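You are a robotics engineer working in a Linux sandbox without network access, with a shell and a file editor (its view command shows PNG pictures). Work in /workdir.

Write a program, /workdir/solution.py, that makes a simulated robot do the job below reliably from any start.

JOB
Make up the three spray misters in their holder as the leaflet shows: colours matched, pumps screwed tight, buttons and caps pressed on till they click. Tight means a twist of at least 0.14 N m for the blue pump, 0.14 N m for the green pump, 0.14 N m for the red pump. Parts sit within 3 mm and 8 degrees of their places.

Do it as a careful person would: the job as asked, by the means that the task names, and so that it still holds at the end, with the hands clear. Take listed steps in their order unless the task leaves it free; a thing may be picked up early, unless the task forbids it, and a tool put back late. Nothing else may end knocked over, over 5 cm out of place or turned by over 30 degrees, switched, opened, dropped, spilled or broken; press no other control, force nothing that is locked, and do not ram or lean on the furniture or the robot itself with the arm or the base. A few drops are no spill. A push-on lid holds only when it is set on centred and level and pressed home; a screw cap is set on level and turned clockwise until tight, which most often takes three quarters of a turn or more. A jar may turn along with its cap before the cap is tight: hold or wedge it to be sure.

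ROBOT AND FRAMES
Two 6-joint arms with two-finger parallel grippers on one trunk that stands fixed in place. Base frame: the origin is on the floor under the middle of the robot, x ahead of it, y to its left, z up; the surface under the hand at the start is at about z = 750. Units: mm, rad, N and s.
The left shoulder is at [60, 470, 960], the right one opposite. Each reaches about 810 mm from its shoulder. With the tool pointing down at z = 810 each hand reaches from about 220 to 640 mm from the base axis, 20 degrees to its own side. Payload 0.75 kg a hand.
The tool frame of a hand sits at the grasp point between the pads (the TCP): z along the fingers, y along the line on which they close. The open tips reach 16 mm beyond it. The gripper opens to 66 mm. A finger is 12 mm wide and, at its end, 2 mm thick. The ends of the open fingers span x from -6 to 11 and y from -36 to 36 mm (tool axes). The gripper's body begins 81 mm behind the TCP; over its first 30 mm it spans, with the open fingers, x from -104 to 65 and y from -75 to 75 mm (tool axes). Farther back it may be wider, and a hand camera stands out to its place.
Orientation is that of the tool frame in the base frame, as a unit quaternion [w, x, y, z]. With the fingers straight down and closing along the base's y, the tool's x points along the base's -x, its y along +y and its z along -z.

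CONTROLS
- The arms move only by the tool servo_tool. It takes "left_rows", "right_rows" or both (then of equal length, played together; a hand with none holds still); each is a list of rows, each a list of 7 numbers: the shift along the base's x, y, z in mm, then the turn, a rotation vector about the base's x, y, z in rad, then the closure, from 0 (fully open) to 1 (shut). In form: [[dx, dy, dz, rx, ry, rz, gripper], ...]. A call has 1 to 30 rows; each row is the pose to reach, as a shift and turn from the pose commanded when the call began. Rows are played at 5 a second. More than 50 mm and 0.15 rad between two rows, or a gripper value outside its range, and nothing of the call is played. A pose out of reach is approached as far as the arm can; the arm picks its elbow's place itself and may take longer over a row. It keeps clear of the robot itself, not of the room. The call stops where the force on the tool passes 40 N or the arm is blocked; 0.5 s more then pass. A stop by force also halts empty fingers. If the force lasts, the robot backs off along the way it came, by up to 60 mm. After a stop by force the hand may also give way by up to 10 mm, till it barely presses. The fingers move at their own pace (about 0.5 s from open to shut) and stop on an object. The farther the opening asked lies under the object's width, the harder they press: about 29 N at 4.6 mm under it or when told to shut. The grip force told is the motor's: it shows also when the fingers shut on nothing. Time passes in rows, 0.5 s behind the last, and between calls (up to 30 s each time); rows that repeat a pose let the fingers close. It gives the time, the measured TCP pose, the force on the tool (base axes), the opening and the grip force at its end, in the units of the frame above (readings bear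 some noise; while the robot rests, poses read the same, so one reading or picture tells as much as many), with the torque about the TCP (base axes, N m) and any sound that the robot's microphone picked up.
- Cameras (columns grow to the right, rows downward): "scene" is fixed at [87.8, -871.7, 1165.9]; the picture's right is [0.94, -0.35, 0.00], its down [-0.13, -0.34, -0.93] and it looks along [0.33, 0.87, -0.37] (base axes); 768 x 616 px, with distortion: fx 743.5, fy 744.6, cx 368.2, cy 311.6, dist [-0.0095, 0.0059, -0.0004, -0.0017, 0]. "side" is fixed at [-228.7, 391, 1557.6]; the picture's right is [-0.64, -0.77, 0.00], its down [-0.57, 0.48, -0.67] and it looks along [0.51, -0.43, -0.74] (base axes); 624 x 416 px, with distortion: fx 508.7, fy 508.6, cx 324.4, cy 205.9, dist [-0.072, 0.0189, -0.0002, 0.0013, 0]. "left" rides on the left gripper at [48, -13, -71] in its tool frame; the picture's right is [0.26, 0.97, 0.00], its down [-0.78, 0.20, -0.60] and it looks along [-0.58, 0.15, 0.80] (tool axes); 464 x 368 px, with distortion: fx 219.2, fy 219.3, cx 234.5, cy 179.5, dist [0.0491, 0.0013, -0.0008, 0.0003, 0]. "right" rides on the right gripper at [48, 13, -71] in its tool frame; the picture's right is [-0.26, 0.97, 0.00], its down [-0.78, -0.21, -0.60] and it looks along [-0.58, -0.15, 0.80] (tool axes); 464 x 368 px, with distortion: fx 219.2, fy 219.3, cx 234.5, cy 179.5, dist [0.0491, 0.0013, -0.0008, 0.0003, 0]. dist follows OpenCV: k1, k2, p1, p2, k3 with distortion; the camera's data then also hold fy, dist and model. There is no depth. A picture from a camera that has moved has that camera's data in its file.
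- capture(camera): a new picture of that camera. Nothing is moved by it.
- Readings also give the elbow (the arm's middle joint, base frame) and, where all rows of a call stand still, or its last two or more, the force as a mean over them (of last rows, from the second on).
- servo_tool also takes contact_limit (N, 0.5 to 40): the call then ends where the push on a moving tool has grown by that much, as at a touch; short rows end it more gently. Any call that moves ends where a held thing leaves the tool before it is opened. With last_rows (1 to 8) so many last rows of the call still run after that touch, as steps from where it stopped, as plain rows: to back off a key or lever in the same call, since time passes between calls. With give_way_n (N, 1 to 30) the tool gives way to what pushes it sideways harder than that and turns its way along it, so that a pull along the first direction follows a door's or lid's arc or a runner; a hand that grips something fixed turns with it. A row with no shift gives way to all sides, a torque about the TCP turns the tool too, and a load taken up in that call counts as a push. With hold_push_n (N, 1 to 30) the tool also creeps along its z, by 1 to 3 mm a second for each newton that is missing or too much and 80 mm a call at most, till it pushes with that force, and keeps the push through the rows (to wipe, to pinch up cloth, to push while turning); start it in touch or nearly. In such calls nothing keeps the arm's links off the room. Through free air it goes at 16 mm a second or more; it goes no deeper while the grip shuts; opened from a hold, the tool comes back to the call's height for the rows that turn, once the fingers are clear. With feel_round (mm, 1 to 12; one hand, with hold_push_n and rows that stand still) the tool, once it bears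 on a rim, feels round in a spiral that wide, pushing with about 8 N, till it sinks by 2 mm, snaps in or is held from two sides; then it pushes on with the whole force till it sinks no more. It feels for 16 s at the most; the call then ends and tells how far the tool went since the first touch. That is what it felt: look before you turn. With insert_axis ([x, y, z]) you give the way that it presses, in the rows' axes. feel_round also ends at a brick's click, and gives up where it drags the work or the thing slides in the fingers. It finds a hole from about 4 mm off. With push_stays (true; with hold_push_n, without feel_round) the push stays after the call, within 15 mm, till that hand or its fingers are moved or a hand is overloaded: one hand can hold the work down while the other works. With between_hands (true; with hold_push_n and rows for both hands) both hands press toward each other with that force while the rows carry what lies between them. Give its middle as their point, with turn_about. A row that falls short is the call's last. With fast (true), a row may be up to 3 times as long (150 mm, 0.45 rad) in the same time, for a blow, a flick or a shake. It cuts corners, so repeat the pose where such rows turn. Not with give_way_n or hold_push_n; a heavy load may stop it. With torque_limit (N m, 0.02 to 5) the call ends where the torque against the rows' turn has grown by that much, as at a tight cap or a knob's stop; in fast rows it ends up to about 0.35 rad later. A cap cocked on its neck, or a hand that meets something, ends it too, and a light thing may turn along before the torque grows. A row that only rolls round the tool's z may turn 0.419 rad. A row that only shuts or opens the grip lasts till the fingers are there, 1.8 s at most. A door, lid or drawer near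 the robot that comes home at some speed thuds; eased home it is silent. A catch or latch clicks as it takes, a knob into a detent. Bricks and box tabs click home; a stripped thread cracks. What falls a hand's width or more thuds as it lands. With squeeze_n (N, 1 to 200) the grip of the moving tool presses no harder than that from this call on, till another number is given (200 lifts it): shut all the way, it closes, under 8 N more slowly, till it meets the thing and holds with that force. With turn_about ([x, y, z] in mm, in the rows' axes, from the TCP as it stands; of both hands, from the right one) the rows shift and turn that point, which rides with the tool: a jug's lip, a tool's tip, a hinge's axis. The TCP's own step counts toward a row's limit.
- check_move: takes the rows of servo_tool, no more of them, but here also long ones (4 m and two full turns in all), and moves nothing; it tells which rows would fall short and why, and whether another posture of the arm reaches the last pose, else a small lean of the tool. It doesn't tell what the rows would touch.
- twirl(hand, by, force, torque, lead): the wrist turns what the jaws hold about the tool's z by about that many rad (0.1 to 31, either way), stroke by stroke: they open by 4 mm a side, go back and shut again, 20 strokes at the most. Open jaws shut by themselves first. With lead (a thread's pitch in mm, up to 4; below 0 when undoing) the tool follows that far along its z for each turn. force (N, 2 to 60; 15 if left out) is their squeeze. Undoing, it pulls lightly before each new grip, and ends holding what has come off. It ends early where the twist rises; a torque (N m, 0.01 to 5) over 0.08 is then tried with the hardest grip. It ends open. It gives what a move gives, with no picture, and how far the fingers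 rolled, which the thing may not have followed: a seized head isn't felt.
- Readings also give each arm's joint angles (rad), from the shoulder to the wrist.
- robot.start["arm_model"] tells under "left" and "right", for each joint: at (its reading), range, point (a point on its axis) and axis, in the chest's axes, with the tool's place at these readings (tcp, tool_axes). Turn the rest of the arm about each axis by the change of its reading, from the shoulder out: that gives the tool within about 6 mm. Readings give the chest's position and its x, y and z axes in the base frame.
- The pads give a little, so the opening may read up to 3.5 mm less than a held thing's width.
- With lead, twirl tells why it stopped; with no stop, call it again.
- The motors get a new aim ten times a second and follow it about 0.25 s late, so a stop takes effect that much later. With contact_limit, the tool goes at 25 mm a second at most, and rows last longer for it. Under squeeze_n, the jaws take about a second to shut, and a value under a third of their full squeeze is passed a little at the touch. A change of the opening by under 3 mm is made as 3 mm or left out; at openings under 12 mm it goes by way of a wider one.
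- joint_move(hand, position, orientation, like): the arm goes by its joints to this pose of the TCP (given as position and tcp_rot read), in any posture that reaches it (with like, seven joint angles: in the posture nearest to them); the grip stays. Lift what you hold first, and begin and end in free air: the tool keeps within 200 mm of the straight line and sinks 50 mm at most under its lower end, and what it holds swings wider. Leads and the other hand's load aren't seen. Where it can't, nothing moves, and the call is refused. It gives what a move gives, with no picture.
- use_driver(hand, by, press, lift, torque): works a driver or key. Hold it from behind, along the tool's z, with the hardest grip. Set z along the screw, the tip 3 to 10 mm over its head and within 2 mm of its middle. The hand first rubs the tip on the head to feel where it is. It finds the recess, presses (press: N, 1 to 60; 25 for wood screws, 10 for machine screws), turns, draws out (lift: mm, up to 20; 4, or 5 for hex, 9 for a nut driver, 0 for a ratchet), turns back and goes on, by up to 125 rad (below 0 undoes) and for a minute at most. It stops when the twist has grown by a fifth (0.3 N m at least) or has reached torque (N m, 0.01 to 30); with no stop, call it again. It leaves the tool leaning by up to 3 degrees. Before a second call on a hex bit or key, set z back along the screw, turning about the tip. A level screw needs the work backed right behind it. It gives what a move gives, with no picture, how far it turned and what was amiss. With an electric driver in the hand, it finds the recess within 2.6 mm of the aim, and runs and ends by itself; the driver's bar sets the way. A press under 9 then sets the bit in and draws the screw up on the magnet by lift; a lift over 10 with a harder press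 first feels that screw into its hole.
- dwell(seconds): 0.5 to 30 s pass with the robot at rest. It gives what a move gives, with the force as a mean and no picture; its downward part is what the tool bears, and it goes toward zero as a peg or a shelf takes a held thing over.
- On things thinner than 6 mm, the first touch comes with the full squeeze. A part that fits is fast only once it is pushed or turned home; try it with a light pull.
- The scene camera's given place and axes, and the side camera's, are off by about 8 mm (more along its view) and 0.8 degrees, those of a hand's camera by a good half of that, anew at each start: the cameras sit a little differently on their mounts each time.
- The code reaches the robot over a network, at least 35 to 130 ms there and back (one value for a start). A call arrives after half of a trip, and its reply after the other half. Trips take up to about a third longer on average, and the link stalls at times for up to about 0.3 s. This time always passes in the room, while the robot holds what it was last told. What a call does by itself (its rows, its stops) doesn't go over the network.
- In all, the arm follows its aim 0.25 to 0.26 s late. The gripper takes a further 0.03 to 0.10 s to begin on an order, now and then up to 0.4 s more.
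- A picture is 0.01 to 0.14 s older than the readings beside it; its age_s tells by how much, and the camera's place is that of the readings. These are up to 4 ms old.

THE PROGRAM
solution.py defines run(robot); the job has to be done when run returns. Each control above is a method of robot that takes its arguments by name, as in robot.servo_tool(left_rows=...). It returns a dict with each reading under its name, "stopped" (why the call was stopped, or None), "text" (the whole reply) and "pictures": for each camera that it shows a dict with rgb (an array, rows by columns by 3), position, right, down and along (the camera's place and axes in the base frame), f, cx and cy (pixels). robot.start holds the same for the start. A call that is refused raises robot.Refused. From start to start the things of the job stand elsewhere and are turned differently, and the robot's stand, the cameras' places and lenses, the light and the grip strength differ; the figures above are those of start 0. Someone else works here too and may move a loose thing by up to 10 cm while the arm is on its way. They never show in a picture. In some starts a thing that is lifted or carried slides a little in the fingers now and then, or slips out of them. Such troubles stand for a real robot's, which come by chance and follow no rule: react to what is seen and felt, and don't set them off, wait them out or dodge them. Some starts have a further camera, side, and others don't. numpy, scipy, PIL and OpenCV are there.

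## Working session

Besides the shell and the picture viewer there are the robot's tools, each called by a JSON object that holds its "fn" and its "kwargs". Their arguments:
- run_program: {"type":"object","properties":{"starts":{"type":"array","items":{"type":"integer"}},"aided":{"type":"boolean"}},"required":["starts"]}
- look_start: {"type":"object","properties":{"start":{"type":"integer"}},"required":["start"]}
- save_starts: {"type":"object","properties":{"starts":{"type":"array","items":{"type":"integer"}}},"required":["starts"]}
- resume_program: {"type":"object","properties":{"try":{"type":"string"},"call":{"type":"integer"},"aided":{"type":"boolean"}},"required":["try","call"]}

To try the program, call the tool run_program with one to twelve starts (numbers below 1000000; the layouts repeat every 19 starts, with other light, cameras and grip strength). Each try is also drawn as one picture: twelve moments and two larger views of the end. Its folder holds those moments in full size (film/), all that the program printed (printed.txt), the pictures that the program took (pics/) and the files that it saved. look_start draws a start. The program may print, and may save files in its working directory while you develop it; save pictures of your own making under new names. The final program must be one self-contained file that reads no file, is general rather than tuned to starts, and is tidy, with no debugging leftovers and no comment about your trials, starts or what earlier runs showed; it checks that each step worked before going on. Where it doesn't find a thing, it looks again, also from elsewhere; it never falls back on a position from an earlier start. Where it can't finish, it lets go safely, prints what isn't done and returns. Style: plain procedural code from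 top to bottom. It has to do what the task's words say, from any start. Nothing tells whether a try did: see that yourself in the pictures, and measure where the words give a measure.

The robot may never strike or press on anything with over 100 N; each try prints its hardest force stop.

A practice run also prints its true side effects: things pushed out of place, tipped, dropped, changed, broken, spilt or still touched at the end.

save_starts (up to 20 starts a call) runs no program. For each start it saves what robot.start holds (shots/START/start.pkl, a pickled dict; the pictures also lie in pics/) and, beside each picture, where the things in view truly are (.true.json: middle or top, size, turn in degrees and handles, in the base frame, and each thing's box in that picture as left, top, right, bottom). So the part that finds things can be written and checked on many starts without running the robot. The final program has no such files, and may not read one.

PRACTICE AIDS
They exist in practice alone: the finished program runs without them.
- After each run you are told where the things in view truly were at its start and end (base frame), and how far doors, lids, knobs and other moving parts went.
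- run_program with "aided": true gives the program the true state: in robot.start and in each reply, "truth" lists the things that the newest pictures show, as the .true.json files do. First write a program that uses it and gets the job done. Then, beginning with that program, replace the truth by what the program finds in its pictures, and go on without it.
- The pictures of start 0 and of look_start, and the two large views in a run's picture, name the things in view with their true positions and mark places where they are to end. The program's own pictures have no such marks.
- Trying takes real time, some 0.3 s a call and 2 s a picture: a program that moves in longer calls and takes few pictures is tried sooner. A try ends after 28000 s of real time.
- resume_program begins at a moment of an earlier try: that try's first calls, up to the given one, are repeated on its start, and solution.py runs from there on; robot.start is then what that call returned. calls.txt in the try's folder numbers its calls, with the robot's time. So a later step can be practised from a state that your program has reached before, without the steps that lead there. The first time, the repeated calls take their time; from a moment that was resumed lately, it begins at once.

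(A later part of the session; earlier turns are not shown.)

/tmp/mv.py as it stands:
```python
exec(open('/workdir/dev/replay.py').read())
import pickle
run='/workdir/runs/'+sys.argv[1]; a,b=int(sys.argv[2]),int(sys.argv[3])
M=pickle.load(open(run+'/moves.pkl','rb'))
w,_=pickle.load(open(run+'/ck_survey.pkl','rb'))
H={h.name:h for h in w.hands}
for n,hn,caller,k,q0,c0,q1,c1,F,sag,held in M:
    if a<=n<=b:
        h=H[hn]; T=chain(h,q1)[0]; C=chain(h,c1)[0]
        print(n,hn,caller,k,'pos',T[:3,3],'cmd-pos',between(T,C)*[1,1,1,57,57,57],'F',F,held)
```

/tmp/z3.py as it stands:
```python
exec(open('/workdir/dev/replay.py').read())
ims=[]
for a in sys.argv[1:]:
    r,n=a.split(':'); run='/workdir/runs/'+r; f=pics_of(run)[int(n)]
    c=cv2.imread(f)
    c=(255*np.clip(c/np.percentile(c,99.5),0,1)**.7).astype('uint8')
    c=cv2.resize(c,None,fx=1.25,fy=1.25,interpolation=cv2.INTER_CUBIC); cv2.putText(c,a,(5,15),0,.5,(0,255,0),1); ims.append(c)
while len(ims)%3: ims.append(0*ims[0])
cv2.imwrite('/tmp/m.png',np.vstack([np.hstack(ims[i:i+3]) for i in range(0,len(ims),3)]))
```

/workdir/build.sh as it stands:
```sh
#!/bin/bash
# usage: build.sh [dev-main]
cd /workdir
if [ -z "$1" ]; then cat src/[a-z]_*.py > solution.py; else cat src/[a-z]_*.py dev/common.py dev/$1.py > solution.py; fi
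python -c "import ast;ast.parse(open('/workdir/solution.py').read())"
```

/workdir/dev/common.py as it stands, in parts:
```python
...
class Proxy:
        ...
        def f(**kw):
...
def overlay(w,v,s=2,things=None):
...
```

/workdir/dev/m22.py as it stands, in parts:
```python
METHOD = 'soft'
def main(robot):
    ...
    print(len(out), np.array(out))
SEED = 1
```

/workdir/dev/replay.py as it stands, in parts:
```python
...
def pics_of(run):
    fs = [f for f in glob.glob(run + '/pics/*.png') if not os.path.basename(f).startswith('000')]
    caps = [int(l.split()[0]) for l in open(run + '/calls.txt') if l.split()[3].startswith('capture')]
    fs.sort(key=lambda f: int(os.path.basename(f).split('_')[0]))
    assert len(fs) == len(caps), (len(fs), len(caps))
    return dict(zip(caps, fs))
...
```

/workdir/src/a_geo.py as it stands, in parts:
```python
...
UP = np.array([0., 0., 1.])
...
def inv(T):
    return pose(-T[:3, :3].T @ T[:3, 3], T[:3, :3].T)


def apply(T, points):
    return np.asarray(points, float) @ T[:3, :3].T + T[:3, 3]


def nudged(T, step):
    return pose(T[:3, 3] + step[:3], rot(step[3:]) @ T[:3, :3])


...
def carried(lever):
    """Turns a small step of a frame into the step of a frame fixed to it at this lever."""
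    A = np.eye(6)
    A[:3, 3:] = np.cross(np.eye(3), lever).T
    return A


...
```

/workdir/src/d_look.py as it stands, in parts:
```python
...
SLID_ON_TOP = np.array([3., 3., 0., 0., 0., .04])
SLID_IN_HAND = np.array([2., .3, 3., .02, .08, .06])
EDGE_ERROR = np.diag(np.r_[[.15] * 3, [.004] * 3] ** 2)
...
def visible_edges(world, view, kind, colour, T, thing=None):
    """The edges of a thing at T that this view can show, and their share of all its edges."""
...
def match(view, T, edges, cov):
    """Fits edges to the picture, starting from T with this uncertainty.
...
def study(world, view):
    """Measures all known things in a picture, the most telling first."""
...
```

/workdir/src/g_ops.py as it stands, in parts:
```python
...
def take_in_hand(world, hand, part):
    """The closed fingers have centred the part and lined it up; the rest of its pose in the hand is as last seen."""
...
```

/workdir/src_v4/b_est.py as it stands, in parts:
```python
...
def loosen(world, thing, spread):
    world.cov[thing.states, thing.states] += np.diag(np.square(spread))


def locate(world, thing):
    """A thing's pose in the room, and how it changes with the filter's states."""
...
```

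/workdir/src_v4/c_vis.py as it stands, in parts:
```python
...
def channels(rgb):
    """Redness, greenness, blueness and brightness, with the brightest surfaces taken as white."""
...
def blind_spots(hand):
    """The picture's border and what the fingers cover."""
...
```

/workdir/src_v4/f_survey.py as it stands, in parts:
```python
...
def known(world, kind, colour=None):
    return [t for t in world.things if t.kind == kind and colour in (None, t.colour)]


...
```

```bash
cd /workdir; sed -i "s/^METHOD = 'soft'/METHOD = 'fast'/; s/^SEED = 1/SEED = 2/" dev/m22.py; ./build.sh m22; grep -nE "STOPPED|SETBACK|TEXT|TRUTH|plan|PIVOT|SEATED|LOWERED|HOLDER" runs/022_start53/log.txt | cut -c1-200 | head -70
```

```text
30:[50] HOLDER [371.5  83.  133.9] 1.0 ([365.0, 79.0, 767.0], 134.0, 0, [750.0, 784.0])
56:[77] HOLDER [324.2  99.7 131.1] 1.0 ([319.0, 96.0, 767.0], 131.0, 0, [750.0, 784.0])
83:[106] HOLDER [326.3  55.6 124.8] 0.8904593639575972 ([319.0, 53.0, 767.0], 125.0, 0, [750.0, 784.0])
106:[130] HOLDER [337.2  60.  129.1] 0.9416058394160584 ([329.0, 58.0, 767.0], 129.0, 0, [750.0, 784.0])
127:[152] HOLDER [327.3  50.3 123.7] 0.895910780669145 ([319.0, 48.0, 767.0], 123.0, 0, [750.0, 784.0])
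129:[152] plan botB 2 left [325.  16.]
171:[196] LOWERED botB -0.2 [ 2.5 -3.7  5.5] [0. 0.] 3.7 1.5
172:[200] TRUTH blue bottle [369. -39. 846.] 1 -> [370. -38. 822.] 0
174:[200] SEATED botB 0.7 1.1 ([370.0, -38.0, 822.0], -56.0, 0, [762.0, 882.0])
176:[200] plan botG 1 left [0.5 0. ]
191:[216] PIVOT botG 0.48245614035087714 0.6127745873535135 [-34.5  -0.   -6.8  -0.  -16.7  -0.1]
193:[218] PIVOT botG 0.5392156862745099 0.6843591581641593 [-40.8   0.  -19.1   0.1 -21.7   0.2]
195:[221] TRUTH green bottle [457. 467. 837.] 0 -> [343.  70. 881.] 38
196:[221] TRUTH red bottle [461. 392. 814.] 0 -> [469. 309. 778.] 90
197:[221] PIVOT botG 0.40186915887850466 0.738590395910439 [29.7  0.  25.4  0.1 18.1  0.4]
203:[225] LOWERED botG 22.7 [ 3.6 -8.2 -1.2] [0. 0.] 1.5 16.2
226:[249] LOWERED botG 12.5 [-2.3 -1.5  8.2] [0. 0.] -0.1 2.9
251:[277] LOWERED botG 13.1 [-1.8  0.8 11.9] [0.9 0. ] -0.5 3.1
274:[303] LOWERED botG 12.7 [ 0.5 -3.6 10.7] [-0.9  0. ] 0.6 3.7
275:[310] PIVOT botG 0.3232758620689655 0.6739642001842073 [-5.4  0.  -8.  -0.  -3.2 -0.1]
296:[328] LOWERED botG 16.8 [-2.6  2.   9.2] [0.  0.8] 2.1 3.1
319:[354] LOWERED botG 15.0 [-1.1 -1.2  8.1] [ 0.  -0.8] 2.2 4.2
343:[382] LOWERED botG 11.4 [-1.7 -6.8  9.7] [1.7 0. ] 4.3 8.5
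367:[411] LOWERED botG 5.8 [-1.4 -8.3 11.7] [-1.7  0. ] 6.3 9.3
368:[416] TRUTH green bottle [342.  65. 856.] 32 -> [385. 132. 785.] 78
373:[422] SETBACK green bottle it is not to be seen on its seat
394:[465] SETBACK green bottle it is not to be found
415:[509] SETBACK green bottle it is not to be found
436:[553] SETBACK green bottle it is not to be found
457:[597] SETBACK green bottle it is not to be found
478:[641] SETBACK green bottle it is not to be found
499:[685] SETBACK green bottle it is not to be found
```

{"fn": "resume_program", "kwargs": {"try": "022_start49", "call": 1259}}

```text
start 49: the program ran to its end; ended at 2170 s after 727 calls; force stops 1, the hardest at 50 N; side effects: none; picture: runs/029_start49/film.png
truly, at the start (base frame, mm): bottle holder middle [369.0, -67.0, 767.0], turned -96.0 degrees; blue bottle middle [414.0, 161.0, 814.0], turned -84.0 degrees; blue neck ring middle [316.0, 240.0, 758.0], turned -92.0 degrees; dip tube middle [442.0, -385.0, 818.0], turned -97.0 degrees; green bottle middle [418.0, 313.0, 814.0], turned -98.0 degrees; green neck ring middle [314.0, 170.0, 758.0], turned -92.0 degrees; dip tube middle [434.0, -445.0, 818.0], turned -97.0 degrees; red bottle middle [416.0, 237.0, 814.0], turned -89.0 degrees; red neck ring middle [318.0, 310.0, 758.0], turned -92.0 degrees; dip tube middle [426.0, -504.0, 818.0], turned -97.0 degrees; blue pump middle [389.0, -368.0, 772.0], turned -97.0 degrees; spray button middle [341.0, -362.0, 761.0], turned -97.0 degrees; dust cap middle [294.0, -378.0, 769.0], turned -97.0 degrees; green pump middle [370.0, -507.0, 772.0], turned -97.0 degrees; spray button middle [333.0, -422.0, 761.0], turned -97.0 degrees; dust cap middle [287.0, -438.0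, 769.0], turned -97.0 degrees
truly, at the end (base frame, mm): bottle holder middle [327.0, -76.0, 767.0], turned -81.0 degrees; blue bottle middle [317.0, 24.0, 822.0], turned -83.0 degrees; blue neck ring middle [316.0, 24.0, 860.0], turned -110.0 degrees; green bottle middle [332.0, -75.0, 822.0], turned -84.0 degrees; green neck ring middle [332.0, -75.0, 860.0], turned -102.0 degrees; red bottle middle [347.0, -174.0, 822.0], turned -84.0 degrees; red neck ring middle [347.0, -175.0, 860.0], turned -133.0 degrees; blue pump middle [317.0, 24.0, 886.0], turned -18.0 degrees; spray button middle [344.0, -351.0, 758.0], turned -153.0 degrees; dust cap middle [308.0, -388.0, 773.0], turned -95.0 degrees; green pump middle [332.0, -75.0, 886.0], turned -35.0 degrees; spray button middle [343.0, -428.0, 764.0], turned -99.0 degrees; dust cap middle [298.0, -446.0, 773.0], turned -100.0 degrees; red pump middle [347.0, -174.0, 886.0], turned -49.0 degrees; spray button middle [337.0, -492.0, 764.0], turned -94.0 degrees; dust cap middle [288.0, -503.0, 773.0], turned -98.0 degrees
EVENT 76 [-0.8 -0.9 -0.7] stopped in row 2 (right hand): the force on the tool passed its limit at 50 N (the readings are from after the stop); the commanded pose is now the measured one
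76 [13.  13.  12.5 13.3 13.3 12.5 12.5 12.5 13.  12.5 12.5 12.5 12.5 12.5 12.5 13.  12.5 12.5 13.  12.5 12.5 12.5 13.  12.5 12.5 12.5 12.5 12.5 12.5 13.  12.5 12.5 12.5 12.5 12.5 13.  12.5 12.5 12.5 12.5 12.5 12.5 12.5
 13.  12.5 13.  12.5 13.  12.5 12.5 12.5 13.  12.5 12.5 12.5 12.5 12.5 12.5 12.5 12.5 13.  12.5 12.5 12.5 13.  12.5 12.5 12.5 13.  13.  12.5 12.5 12.5 12.5 12.5 12.5]
calls 1986 real 596
```

```bash
cd /workdir; sed -n 175,204p runs/022_start53/log.txt | cut -c1-220; python /tmp/mv.py 022_start53 208 224; python /tmp/z3.py 022_start53:206 022_start53:216 022_start53:218 022_start53:221 2>&1 | tail -1; grep -c . runs/022_start53/calls.txt; ls runs/022_start53/o02*
```

```text
[200] CHECKPOINT bottle1
[200] plan botG 1 left [0.5 0. ]
[202] look l [471.5 473.5 922.2] botG:0.92 botR:1.00 
[203]    step [ -4.    0.9 -47.9] drop 8.0 went 8.3 behind 0.0 F [ 0.9 -0.4  2. ]
[204]    step [ -0.4   0.2 -39.7] drop 8.0 went 8.2 behind 0.0 F [0.9 0.3 1.9]
[205]    step [ -1.2   0.1 -31.5] drop 8.0 went 7.7 behind 0.0 F [ 0.  -0.1  2.7]
[206] look l [467.2 474.4 898. ] botG:0.94 botR:0.96 
[207]    step [  0.2  -0.1 -23.7] drop 7.1 went 6.7 behind 0.0 F [ 0.2 -0.3  1.6]
[208]    step [  0.2  -0.1 -17. ] drop 5.1 went 5.5 behind 0.0 F [ 0.  -0.4  2.7]
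[209]    step [  0.3  -0.4 -11.5] drop 3.4 went 3.9 behind 0.0 F [0.4 0.3 2.3]
[210]    step [ 0.3 -0.6 -7.6] drop 2.3 went 1.9 behind 0.0 F [0.7 0.9 2.3]
[211] look l [467.3 474.8 880.3] botG:0.93 botR:0.97 
[212]    step [ 0.1 -0.4 -5.8] drop 1.8 went 2.1 behind 0.0 F [1.2 1.6 2.4]
[213]    step [ 0.1  0.1 -3.7] drop 1.8 went 2.2 behind 0.0 F [-0.4 -0.8  1.4]
[214]    step [ 0.7  0.2 -1.5] drop 1.5 went 1.7 behind 0.0 F [0.1 0.3 1.9]
[215] gap 20.9
[216] PIVOT botG 0.48245614035087714 0.6127745873535135 [-34.5  -0.   -6.8  -0.  -16.7  -0.1]
[216] look l [466.8 474.  874.4] botG:0.54 botR:0.96 gap 20.9 held p=[-0.4 -0.1  7.6] ax=[16.6 -0. ]
[218] PIVOT botG 0.5392156862745099 0.6843591581641593 [-40.8   0.  -19.1   0.1 -21.7   0.2]
[218] look l [466.2 473.5 897.6] botG:0.67 botR:0.94 gap 20.9 held p=[-4.5  0.3  8.1] ax=[35.6  0.2]
[221] TRUTH green bottle [457. 467. 837.] 0 -> [343.  70. 881.] 38
[221] TRUTH red bottle [461. 392. 814.] 0 -> [469. 309. 778.] 90
[221] PIVOT botG 0.40186915887850466 0.738590395910439 [29.7  0.  25.4  0.1 18.1  0.4]
[221] look l [321.3  47.7 927.5] botG:0.81 hol:0.92 gap 20.9 held p=[-5.2  0.7 16.9] ax=[19.6  0.4]
[222]    step [  8.3 -37.9 -44.2] drop 6.0 went 9.7 behind 0.0 F [-1.2  8.4 -0.7]
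[223] look l [312.8  40.7 917.8] botG:0.73 hol:0.99 gap 20.9 held p=[-5.2  0.7 16.9] ax=[19.4  0.4]
[224]    step [  7.7 -27.4 -34.5] drop 3.5 went 12.1 behind 0.0 F [ 3.6 -8.2 -1.2]
[225] look l [310.3  37.4 908.5] botG:0.72 hol:0.84 botB:0.92 gap 20.9 held p=[-5.2  0.7 16.9] ax=[19.3  0.4]
[225] LOWERED botG 22.7 [ 3.6 -8.2 -1.2] [0. 0.] 1.5 16.2
[229] look l [310.5  37.4 920. ] botG:0.76 hol:0.83 botB:0.92 gap 20.9 held p=[-5.1  0.7 16.9] ax=[19.1  0.4]
208 left step 2 pos [460.8 468.5 887.4] cmd-pos [ 0.6  1.2 -3.2  0.4  0.4 -0. ] F [ 0.  -0.4  2.7] None
209 left step 2 pos [460.9 468.7 883.5] cmd-pos [ 0.6 -0.5 -2.7  0.4  0.3 -0. ] F [0.4 0.3 2.3] None
210 left step 2 pos [461.  468.5 881.6] cmd-pos [ 0.7 -0.8 -3.1  0.4  0.4 -0.1] F [0.7 0.9 2.3] None
212 left step 2 pos [461.  468.  879.6] cmd-pos [ 0.8 -0.6 -2.9  0.5  0.4 -0.1] F [1.2 1.6 2.4] None
213 left step 2 pos [460.4 467.9 877.4] cmd-pos [ 1.4 -0.5 -2.5  0.4  0.3 -0. ] F [-0.4 -0.8  1.4] None
214 left step 2 pos [460.5 467.9 875.6] cmd-pos [ 1.6 -0.5 -2.3  0.4  0.2 -0. ] F [0.1 0.3 1.9] None
215 left set_fingers 3 pos [460.5 467.6 875.6] cmd-pos [ 1.6 -0.3 -2.2  0.2  0.2 -0.1] F [-1.4  0.   3.9] None
217 left follow 6 pos [459.9 467.3 898.7] cmd-pos [ 5.   0.2 10.9  0.3 -1.4 -0. ] F [ 0.1 -0.2 -4. ] bottle
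220 left follow 31 pos [318.6  48.7 930.8] cmd-pos [ 2.2 -0.  -2.3 -0.2 -1.3  0.1] F [-0.7 -1.2  2. ] bottle
222 left step 2 pos [310.1  41.9 921. ] cmd-pos [ 0.6 -2.   1.5 -0.6 -1.4  0.2] F [-1.2  8.4 -0.7] bottle
224 left step 2 pos [307.6  39.  911. ] cmd-pos [ 1.6 -0.9 11.3 -1.4 -1.4 -0.3] F [ 3.6 -8.2 -1.2] bottle
687
runs/022_start53/o0200.jpg
runs/022_start53/o0202.jpg
runs/022_start53/o0206.jpg
runs/022_start53/o0211.jpg
runs/022_start53/o0216.jpg
runs/022_start53/o0218.jpg
runs/022_start53/o0221.jpg
runs/022_start53/o0223.jpg
runs/022_start53/o0225.jpg
runs/022_start53/o0229.jpg
runs/022_start53/o0230.jpg
runs/022_start53/o0237.jpg
runs/022_start53/o0242.jpg
runs/022_start53/o0255.jpg
runs/022_start53/o0258.jpg
runs/022_start53/o0262.jpg
runs/022_start53/o0269.jpg
runs/022_start53/o0283.jpg
runs/022_start53/o0286.jpg
runs/022_start53/o0291.jpg
runs/022_start53/o0295.jpg
```

```bash
cd /workdir/runs/022_start53; python - <<'E'
import cv2,numpy as np
ims=[cv2.resize(cv2.imread(f'o{n:04d}.jpg'),None,fx=.75,fy=.75) for n in (211,216,218,221)]
cv2.imwrite('/tmp/m.png',np.vstack([np.hstack(ims[:2]),np.hstack(ims[2:])]))
E
```

```text
(no output)
```

View /tmp/m.png

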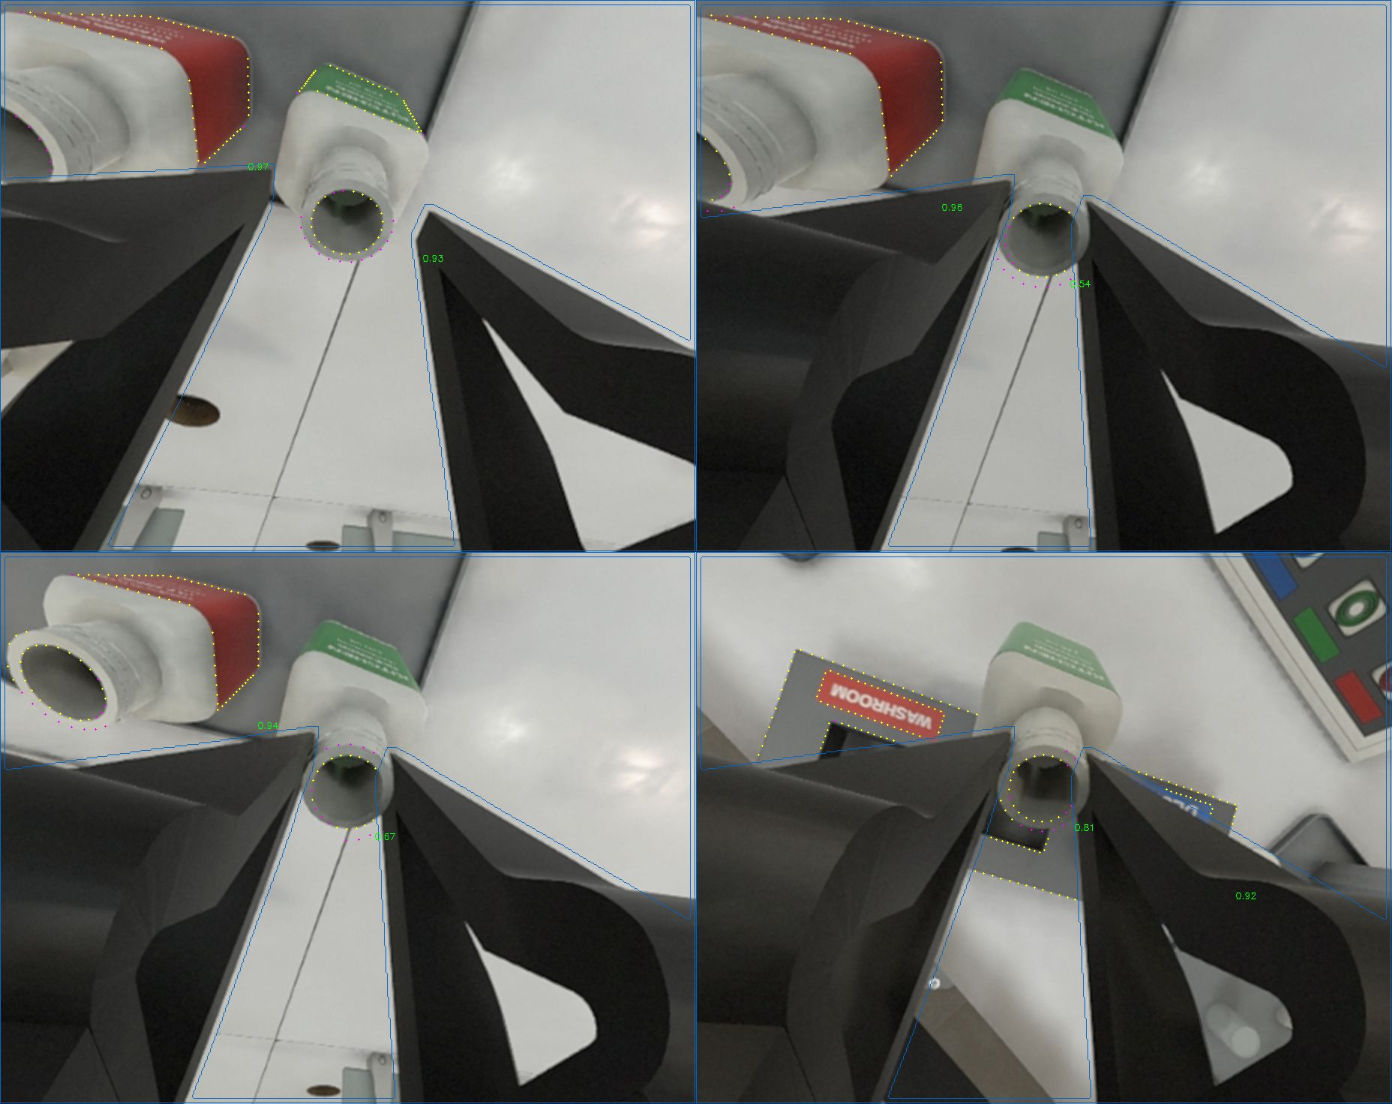

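```bash
cd /workdir; cat dev/off.py; cat > /tmp/r53.py <<'E'
exec(open('/workdir/dev/replay.py').read())
run='/workdir/runs/022_start53'
w,n0=pickle.load(open(run+'/ck_bottle1.pkl','rb'))
P=pics_of(run); M={m[0]:m for m in pickle.load(open(run+'/moves.pkl','rb'))}
h=w.hands[0]; part=known(w,'bottle',1)[0]
loosen(w, part, SLID_ON_TOP * [1, 1, 0, 0, 0, .5])
def V(n,gap):
    h.q=M[n-1][6]; h.gap=gap
    rgb=cv2.imread(P[n])[...,::-1].copy()
    return Record(hand=h,rgb=rgb,image=channels(rgb),blind=blind_spots(h))
for n,g in (202,66),(206,44),(211,44):
    v=study(w,V(n,g)); print(n,part.support,part.T[:3,3])
v=V(216,20.9); take_in_hand(w,h,part)
print(apply(part.T,110*UP))
ims=[overlay(w,v,4,[part])[200:700,700:1200]]
T,F=locate(w,part); edges,share=visible_edges(w,v,'bottle',1,T,part)
print(len(edges),share,edges[:,10].sum())
tool,G=locate(w,h); F=F-carried(T[:3,3]-tool[:3,3])@G
cov,slack=F@w.cov@F.T,F[:,part.states]*SLID_IN_HAND**2@F[:,part.states].T
for c in cov+slack+EDGE_ERROR, cov+EDGE_ERROR:
    step,_,_,s=match(v,T,edges,c); print(step*[1,1,1,57,57,57],s)
    T0=part.T; part.T=inv(tool)@nudged(T,step); ims.append(overlay(w,v,4,[part])[200:700,700:1200]); part.T=T0
cv2.imwrite('/tmp/m.png',np.hstack(ims))
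E
OMP_NUM_THREADS=1 python /tmp/r53.py
```

```text
import pickle,sys,glob
src=''.join(open(f).read() for f in sorted(glob.glob('/workdir/src/[a-z]_*.py')))+open('/workdir/dev/common.py').read()
exec(src)
class Fake:
    Refused=Exception
    def __init__(s,i): s.start=pickle.load(open(f'/workdir/shots/{i}/start.pkl','rb'))
202 0.9186351706036747 [464.7 474.3 754.3]
206 0.9396325459317586 [464.7 474.2 754.3]
211 0.9186351706036747 [464.8 474.3 754.5]
[2.3 0.  9.6]
74 0.8976377952755907 68.4
[ 0.4  1.1 -1.5  0.4  0.  -1.5] 0.49707602339181284
[ 0.2  0.6 -0.7  0.1 -0.  -1. ] 0.5116959064327485
```

View /tmp/m.png

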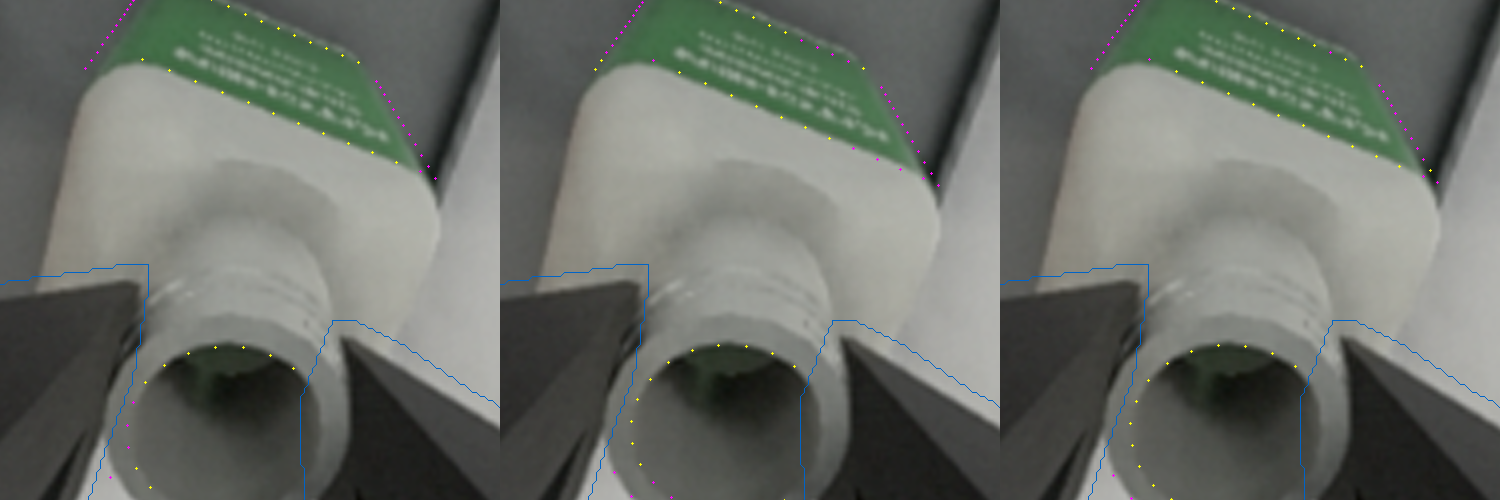

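```bash
cd /workdir; for s in 47 49; do echo == $s; grep -nE "STOPPED|SETBACK|TEXT|TRUTH|plan|PIVOT|SEATED|LOWERED|HOLDER|GATE" runs/022_start$s/log.txt | cut -c1-170 | awk -F'[][]' -v m=$([ $s = 47 ] && echo 1000 || echo 330) '$2<m' | head -90; done
```

```text
== 47
27:[47] HOLDER [ 330.3   21.4 -120.1] 1.0 ([326.0, 20.0, 767.0], -120.0, 0, [750.0, 784.0])
52:[73] HOLDER [ 303.4   38.7 -107.4] 0.945859872611465 ([299.0, 38.0, 767.0], -108.0, 0, [750.0, 784.0])
81:[104] HOLDER [328.4  16.8 -97.5] 1.0 ([325.0, 18.0, 767.0], -97.0, 0, [750.0, 784.0])
105:[130] HOLDER [302.7  28.9 -87.2] 1.0 ([299.0, 28.0, 767.0], -87.0, 0, [750.0, 784.0])
133:[160] HOLDER [330.8  24.4 -78.2] 1.0 ([326.0, 25.0, 767.0], -78.0, 0, [750.0, 784.0])
159:[188] HOLDER [301.7  10.6 -66.6] 0.9544072948328267 ([298.0, 11.0, 767.0], -67.0, 0, [750.0, 784.0])
182:[213] HOLDER [313.   17.2 -62.1] 0.9738562091503268 ([309.0, 17.0, 767.0], -62.0, 0, [750.0, 784.0])
206:[239] HOLDER [303.1   9.1 -57.6] 0.9773869346733668 ([300.0, 9.0, 767.0], -57.0, 0, [750.0, 784.0])
228:[259] TEXT servo_tool t: 361.3 left hand out of reach, approached as far as the arm can: row 1 (row 1: the arm would meet the robot's body; short by 4.0 mm and 0.017 
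229:[260] SETBACK holder the arm has fallen short
231:[262] plan botR 0 left [310.8  16. ]
253:[286] GATE botR 21.7 miss [ -1.1  -0.7 -21.7]
260:[292] LOWERED botR 21.9 [ 4.4 -6.7 10.5] [0. 0.] 4.6 2.2
269:[305] GATE botR 22.8 miss [  0.1  -0.6 -22.8]
274:[309] LOWERED botR 21.0 [ 3.8 -7.7  9.5] [0. 0.] 1.7 2.4
283:[323] GATE botR 23.5 miss [  0.3   0.4 -23.5]
288:[327] LOWERED botR 19.6 [ 4.5 -8.5  9.9] [0.9 0. ] 1.5 3.1
293:[335] GATE botR 19.7 miss [  0.1  -3.2 -19.7]
301:[342] LOWERED botR 19.9 [ 2.6 -8.1 11.1] [-0.9  0. ] 1.1 2.5
310:[355] GATE botR 23.2 miss [ -0.5   0.2 -23.2]
314:[358] LOWERED botR 20.8 [ 3.3 -8.1  9.1] [0.  0.8] 0.2 2.2
325:[372] GATE botR 22.4 miss [ -0.8   1.2 -22.4]
332:[378] LOWERED botR 21.0 [ 3.1 -7.1 11.6] [ 0.  -0.8] 3.6 3.9
333:[385] PIVOT botR 0.5051679586563307 0.6515465633251536 [ 4.9  0.1 -0.7 -0.2  5.   0.9]
339:[389] GATE botR 21.0 miss [ -1.    0.1 -21. ]
346:[395] LOWERED botR 21.3 [ 3.4 -6.5  8.7] [1.7 0. ] 2.0 2.5
359:[411] GATE botR 22.1 miss [  1.1   0.2 -22.1]
364:[415] LOWERED botR 20.6 [ 2.7 -7.8  8.7] [-1.7  0. ] -0.1 3.5
378:[436] TRUTH red bottle [416. 348. 862.] 2 -> [414. 347. 814.] 0
380:[436] SETBACK red bottle it does not go onto its seat
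381:[438] plan botR 0 left [296.1  16. ]
408:[467] GATE botR 23.0 miss [  1.2   0.3 -23. ]
417:[475] LOWERED botR 22.7 [ 4.6 -8.6  9. ] [0. 0.] 1.1 4.1
427:[487] GATE botR 22.2 miss [ -0.2   0.7 -22.2]
436:[495] LOWERED botR 20.4 [ 4.  -8.9  8.9] [0. 0.] 1.3 5.4
446:[508] GATE botR 22.7 miss [  0.5   0.2 -22.7]
457:[518] LOWERED botR 21.3 [-0.7  2.9  5.2] [0.9 0. ] -0.3 4.4
470:[534] GATE botR 22.3 miss [  1.1   0.4 -22.3]
481:[544] LOWERED botR 20.7 [1.6 0.  9.2] [-0.9  0. ] 0.6 2.3
491:[558] GATE botR 22.8 miss [  0.3   0.5 -22.8]
502:[568] LOWERED botR 21.6 [ 3.6 -8.8 10. ] [0.  0.8] -0.4 3.8
515:[586] GATE botR 22.3 miss [  1.1   0.8 -22.3]
524:[594] LOWERED botR 21.3 [ 3.9 -5.3 11.3] [ 0.  -0.8] 0.0 2.6
536:[610] GATE botR 23.1 miss [  0.7   1.1 -23.1]
543:[616] LOWERED botR 21.0 [ 3.1 -6.3  8.4] [1.7 0. ] 0.7 5.0
558:[634] GATE botR 22.3 miss [ -0.3   0.3 -22.3]
568:[643] LOWERED botR 21.7 [ 2.6 -5.4 10.5] [-1.7  0. ] 0.6 4.1
583:[667] TRUTH red bottle [410. 350. 865.] 1 -> [410. 349. 814.] 0
585:[667] SETBACK red bottle it does not go onto its seat
586:[669] plan botR 0 left [296.3  16. ]
613:[698] GATE botR 22.9 miss [  0.6  -0.8 -22.9]
624:[708] LOWERED botR 20.2 [ 4.4 -8.7 10.2] [0. 0.] 1.2 4.8
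629:[719] GATE botR 20.9 miss [  1.3  -2.4 -21. ]
640:[729] LOWERED botR 20.3 [-1.7  5.5  7.9] [0. 0.] 0.7 1.9
648:[744] GATE botR 22.2 miss [ -0.8  -2.1 -22.3]
659:[754] LOWERED botR 20.9 [ 4.1 -5.7 10. ] [0.9 0. ] -0.5 5.9
671:[770] GATE botR 22.4 miss [  0.7   0.3 -22.4]
680:[778] LOWERED botR 21.4 [ 2.7 -6.4  8.6] [-0.9  0. ] -0.4 3.8
690:[791] GATE botR 21.8 miss [  1.    0.5 -21.8]
701:[801] LOWERED botR 21.0 [ 2.3 -4.1  9.8] [0.  0.8] 0.2 4.4
714:[820] GATE botR 21.8 miss [  0.1   0.8 -21.8]
721:[826] LOWERED botR 21.5 [ 2.6 -5.2  8.4] [ 0.  -0.8] 0.7 3.8
730:[838] GATE botR 23.6 miss [ -0.3   0.3 -23.6]
742:[849] LOWERED botR 19.3 [ 2.  -4.9 11. ] [1.7 0. ] 3.8 4.0
751:[862] GATE botR 23.1 miss [  0.3  -0.1 -23.1]
762:[872] LOWERED botR 21.5 [ 1.6 -4.8  9.1] [-1.7  0. ] 0.1 2.3
777:[896] TRUTH red bottle [410. 354. 861.] 1 -> [407. 353. 814.] 0
779:[896] SETBACK red bottle it does not go onto its seat
780:[898] plan botR 0 left [41.5 16. ]
794:[913] PIVOT botR 0.49140049140049136 0.6901002903275176 [-2.6  1.   2.5  0.3 -0.6  2. ]
802:[922] LOWERED botR 20.3 [ 4.3 -6.4  2.6] [0. 0.] 3.8 4.6
807:[929] LOWERED botR 20.3 [  7.6 -12.6   0.7] [0. 0.] 0.9 3.3
819:[943] GATE botR 20.1 miss [  0.7   1.4 -20.1]
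825:[948] LOWERED botR 20.0 [ 6.  -8.2  8.5] [0.9 0. ] 1.4 2.8
834:[960] GATE botR 22.7 miss [  0.1  -0.2 -22.7]
839:[964] LOWERED botR 20.1 [ 5.4 -7.6  9.7] [-0.9  0. ] 1.5 2.1
846:[974] GATE botR 22.7 miss [  0.5   1.1 -22.7]
853:[980] LOWERED botR 21.2 [ 5.9 -8.3  9.1] [0.  0.8] 0.9 2.4
859:[988] GATE botR 21.9 miss [  0.4   1.4 -21.9]
871:[999] LOWERED botR 20.9 [ 1.9 -3.   8.7] [ 0.  -0.8] 1.4 3.4
== 49
33:[53] HOLDER [338.  -75.1 -80.5] 0.9876543209876543 ([327.0, -76.0, 767.0], -81.0, 0, [750.0, 784.0])
43:[69] plan botR 1 left [-32.2  16. ]
68:[97] PIVOT botR 0.5703883495145631 0.7165778365478437 [-4.2  0.3  1.8 -1.1 -2.  -3.8]
70:[97] LOWERED botR 21.8 [  5.8 -11.9  -0.2] [0. 0.] 1.0 3.8
80:[109] GATE botR 22.4 miss [  0.8   0.  -22.4]
91:[119] LOWERED botR 19.3 [ 2.1 -7.4 10.4] [0. 0.] 1.1 4.1
100:[132] GATE botR 22.2 miss [ -0.    0.3 -22.2]
107:[138] LOWERED botR 18.0 [ 3.6 -6.8 10.8] [0.9 0. ] 3.0 5.7
115:[151] GATE botR 20.1 miss [  1.7  -1.2 -20.1]
123:[158] LOWERED botR 18.1 [ 3.2 -7.   9.4] [-0.9  0. ] 0.9 4.6
124:[165] PIVOT botR 0.4271844660194175 0.5633111103015332 [ 6.9  0.1 -3.5  1.1  4.2  3.5]
129:[168] LOWERED botR 20.3 [  5.2 -12.    1.7] [0.  0.8] 0.7 5.2
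139:[181] GATE botR 21.7 miss [  0.4  -0.9 -21.7]
146:[187] LOWERED botR 20.1 [ 2.9 -7.9  8.3] [ 0.  -0.8] 0.8 2.4
159:[204] GATE botR 20.8 miss [  1.3  -0.5 -20.8]
164:[208] LOWERED botR 19.9 [ 1.9 -5.4  8.2] [1.7 0. ] 1.3 4.8
176:[224] GATE botR 22.2 miss [  0.1   0.2 -22.2]
187:[234] LOWERED botR 19.2 [ 2.3 -6.3 11. ] [-1.7  0. ] 0.0 4.7
201:[258] TRUTH red bottle [411. 241. 862.] 2 -> [411. 242. 814.] 0
203:[258] SETBACK red bottle it does not go onto its seat
204:[260] plan botR 1 left [312.8  16. ]
233:[291] GATE botR 22.0 miss [  1.4  -0.7 -22. ]
248:[305] LOWERED botR -0.7 [ 1.4 -4.5  4.5] [0. 0.] 3.2 0.7
249:[308] TRUTH red bottle [330. -72. 845.] 0 -> [331. -75. 822.] 0
251:[308] plan botR 0 right [54.2  0. ]
```

```bash
cd /workdir/runs/022_start47; sed -n 231,270p log.txt | cut -c1-170; ls o02[6-9]* o03[0-2]* | tr '\n' ' '; python - <<'E'
import cv2,numpy as np,glob
fs=[f for f in sorted(glob.glob('o*.jpg')) if 279<=int(f[1:5])<=306]
print(fs)
ims=[cv2.resize(cv2.imread(f)[20:520,160:800],None,fx=.9,fy=.9) for f in fs[:6]]
cv2.imwrite('/tmp/m.png',np.vstack([np.hstack(ims[:3]),np.hstack(ims[3:6])]))
E
```

```text
[262] plan botR 0 left [310.8  16. ]
[264] look l [424.5 345.7 917.6] botR:0.95 botB:1.00 
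[265]    step [ -0.7  -1.9 -43.3] drop 8.0 went 8.0 behind 0.0 F [-0.2  0.9  1.8]
[266]    step [ -1.3   0.1 -35.3] drop 8.0 went 7.7 behind 0.0 F [ 0.2 -0.2  2.2]
[267]    step [ -1.   -0.1 -27.6] drop 8.0 went 8.1 behind 0.0 F [-0.2 -0.2  3.2]
[268] look l [423.  344.  893.8] botR:0.94 botB:0.92 
[269]    step [  0.2   0.3 -19.5] drop 5.8 went 5.7 behind 0.0 F [ 0.6 -0.1  2.4]
[270]    step [ -0.    0.5 -13.7] drop 4.1 went 3.9 behind 0.0 F [ 0.7 -0.3  2.7]
[271]    step [ 0.5  0.8 -9.9] drop 3.0 went 2.8 behind 0.0 F [0.2 0.3 2.3]
[272]    step [ 0.7  0.5 -7.1] drop 2.1 went 2.4 behind 0.0 F [0.5 0.2 3. ]
[273] look l [422.9 344.2 879. ] botR:0.95 botB:1.00 
[274]    step [ 0.4  0.1 -4.6] drop 1.8 went 2.0 behind 0.0 F [ 0.8 -0.4  2.9]
[275]    step [ 0.3  0.3 -2.6] drop 1.8 went 1.6 behind 0.0 F [ 0.7 -0.1  2.6]
[276]    step [ 0.1  0.3 -1. ] drop 1.0 went 1.2 behind 0.0 F [ 0.3 -0.3  3.1]
[277] gap 20.4
[278] look l [423.2 343.8 874. ] botR:0.55 botB:0.97 gap 20.4 held p=[ 2.6  1.  10.4] ax=[-15.7   0.2]
[280] look l [421.9 344.9 896.4] botR:0.59 botG:0.82 botB:0.93 gap 20.4 held p=[ 2.6  1.1 10.5] ax=[-15.7   0.2]
[282] look l [360.1 -72.9 921. ] botR:0.56 pumB:0.98 but:0.82 gap 20.4 held p=[ 2.5  1.  10.6] ax=[-15.7   0.2]
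[283]    step [  3.    0.  -38.2] drop 4.6 went 5.3 behind 0.0 F [-2.6  6.4 -0.4]
[284] look l [361.  -74.4 916.1] botR:0.58 pumB:0.98 but:0.88 gap 20.4 held p=[ 2.5  1.  10.6] ax=[-15.8   0.2]
[285]    step [  1.4  -0.1 -33.2] drop 3.1 went 11.4 behind 0.0 F [  6.1 -11.2   4.8]
[286] look l [361.5 -73.9 904.7] botR:0.59 pumB:1.00 but:0.78 gap 20.4 held p=[ 2.6  1.  10.7] ax=[-15.8   0.2]
[286] GATE botR 21.7 miss [ -1.1  -0.7 -21.7]
[287] look l [361.6 -73.9 904.8] botR:0.60 pumB:0.98 but:0.83 gap 20.4 held p=[ 2.6  1.  10.8] ax=[-15.9   0.1]
[288]    step [ -0.5  -1.1 -21.7] drop 3.0 went -0.1 behind 2.5 F [ 5.2 -9.2  5.3]
[289]    step [ -1.1  -1.6 -21.8] drop 3.0 went 0.0 behind 5.1 F [ 4.2 -9.5  7.5]
[290]    step [ -1.5  -1.7 -21.7] drop 3.0 went 0.0 behind 7.6 F [ 5.5 -8.   7.4]
[291]    step [ -1.6  -1.6 -21.7] drop 3.0 went -0.1 behind 10.1 F [ 5.1 -8.   8.9]
[292]    step [ -1.6  -1.7 -21.7] drop 3.0 went -0.2 behind 12.7 F [ 4.4 -6.7 10.5]
[292] LOWERED botR 21.9 [ 4.4 -6.7 10.5] [0. 0.] 4.6 2.2
[298] look l [357.7 -71.4 921.7] botR:0.65 pumB:0.98 but:0.76 gap 20.4 held p=[ 3.5  1.  11.3] ax=[-16.    0.1]
[299]    step [  2.7   1.7 -37.9] drop 4.5 went 4.7 behind 0.0 F [-5.  10.5 -1.9]
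[300] look l [359.8 -73.  917.1] botR:0.58 pumB:0.96 but:0.81 gap 20.4 held p=[ 3.6  1.  11.3] ax=[-16.    0.1]
[301]    step [  0.7   0.7 -33.2] drop 3.1 went 0.9 behind 1.7 F [-1.8  3.4  1.1]
[302]    step [ -0.4  -0.7 -32.3] drop 2.8 went 2.7 behind 1.4 F [ 1.  -3.1  1.6]
[303]    step [ -1.1  -0.7 -29.6] drop 2.0 went 3.5 behind 0.0 F [ 2.2 -2.8  2.1]
[304] look l [361.2 -73.4 910. ] botR:0.60 pumB:1.00 but:0.88 gap 20.4 held p=[ 3.7  1.  11.3] ax=[-16.    0.1]
[305]    step [ -0.4  -0.3 -26.1] drop 1.8 went 3.3 behind 0.0 F [ 1.1 -4.3  1.6]
[305] GATE botR 22.8 miss [  0.1  -0.6 -22.8]
[306] look l [361.  -72.9 906.6] botR:0.64 pumB:1.00 but:0.82 gap 20.4 held p=[ 3.5  0.9 11.4] ax=[-16.1   0.1]
o0264.jpg o0268.jpg o0273.jpg o0278.jpg o0280.jpg o0282.jpg o0284.jpg o0286.jpg o0287.jpg o0298.jpg o0300.jpg o0304.jpg o0306.jpg o0316.jpg o0317.jpg o0322.jpg o0324.jpg ['o0280.jpg', 'o0282.jpg', 'o0284.jpg', 'o0286.jpg', 'o0287.jpg', 'o0298.jpg', 'o0300.jpg', 'o0304.jpg', 'o0306.jpg']
```

View /tmp/m.png

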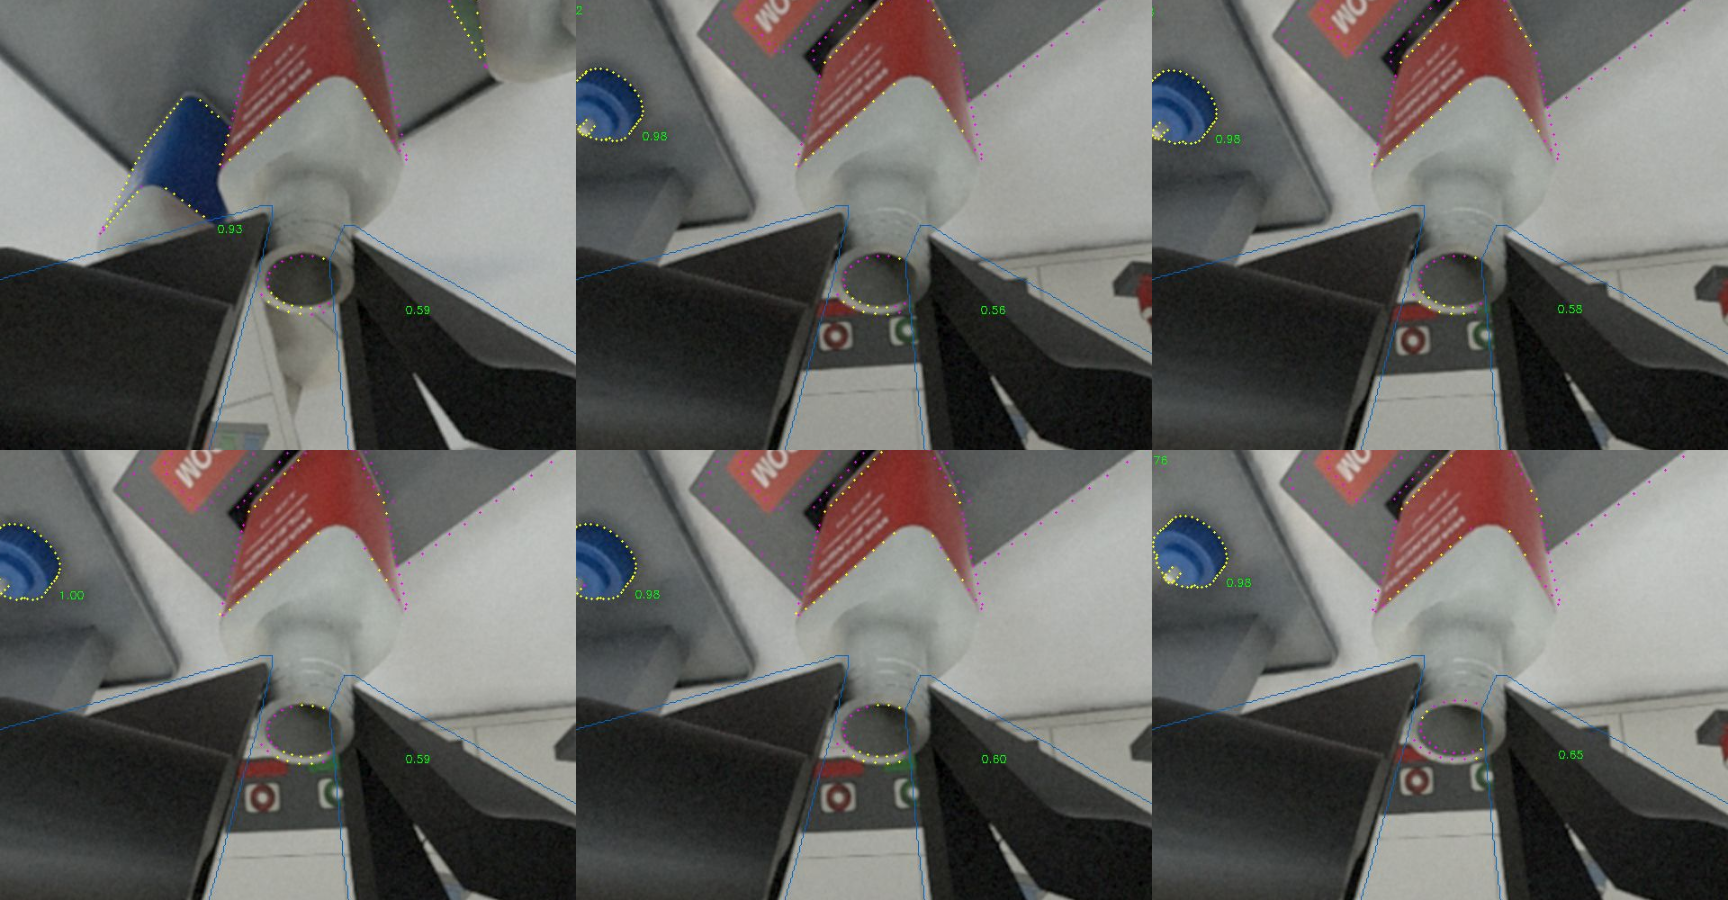

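```bash
cd /workdir; python - <<'E'
exec(open('/workdir/dev/replay.py').read())
ims=[]
for r,ns in (('022_start53',(211,216)),('022_start47',(273,278))):
    P=pics_of('/workdir/runs/'+r)
    for n in ns:
        c=cv2.imread(P[n])[10:200,150:320]
        c=(255*np.clip(c/np.percentile(c,99.5),0,1)**.9).astype('uint8')
        c=cv2.resize(c,None,fx=2.7,fy=2.7,interpolation=cv2.INTER_CUBIC); ims.append(c)
cv2.imwrite('/tmp/m.png',np.hstack(ims))
E
grep -h "gap " runs/022_*/log.txt | grep -v look | awk '{print int($3+.5)}' | sort -n | uniq -c | tr '\n' ';'
```

```text
      2 12;     27 13;      2 14;      1 19;     15 20;     56 21;     34 22;      5 23;     23 28;     10 29;      1 33;     36 34;      7 35;
```

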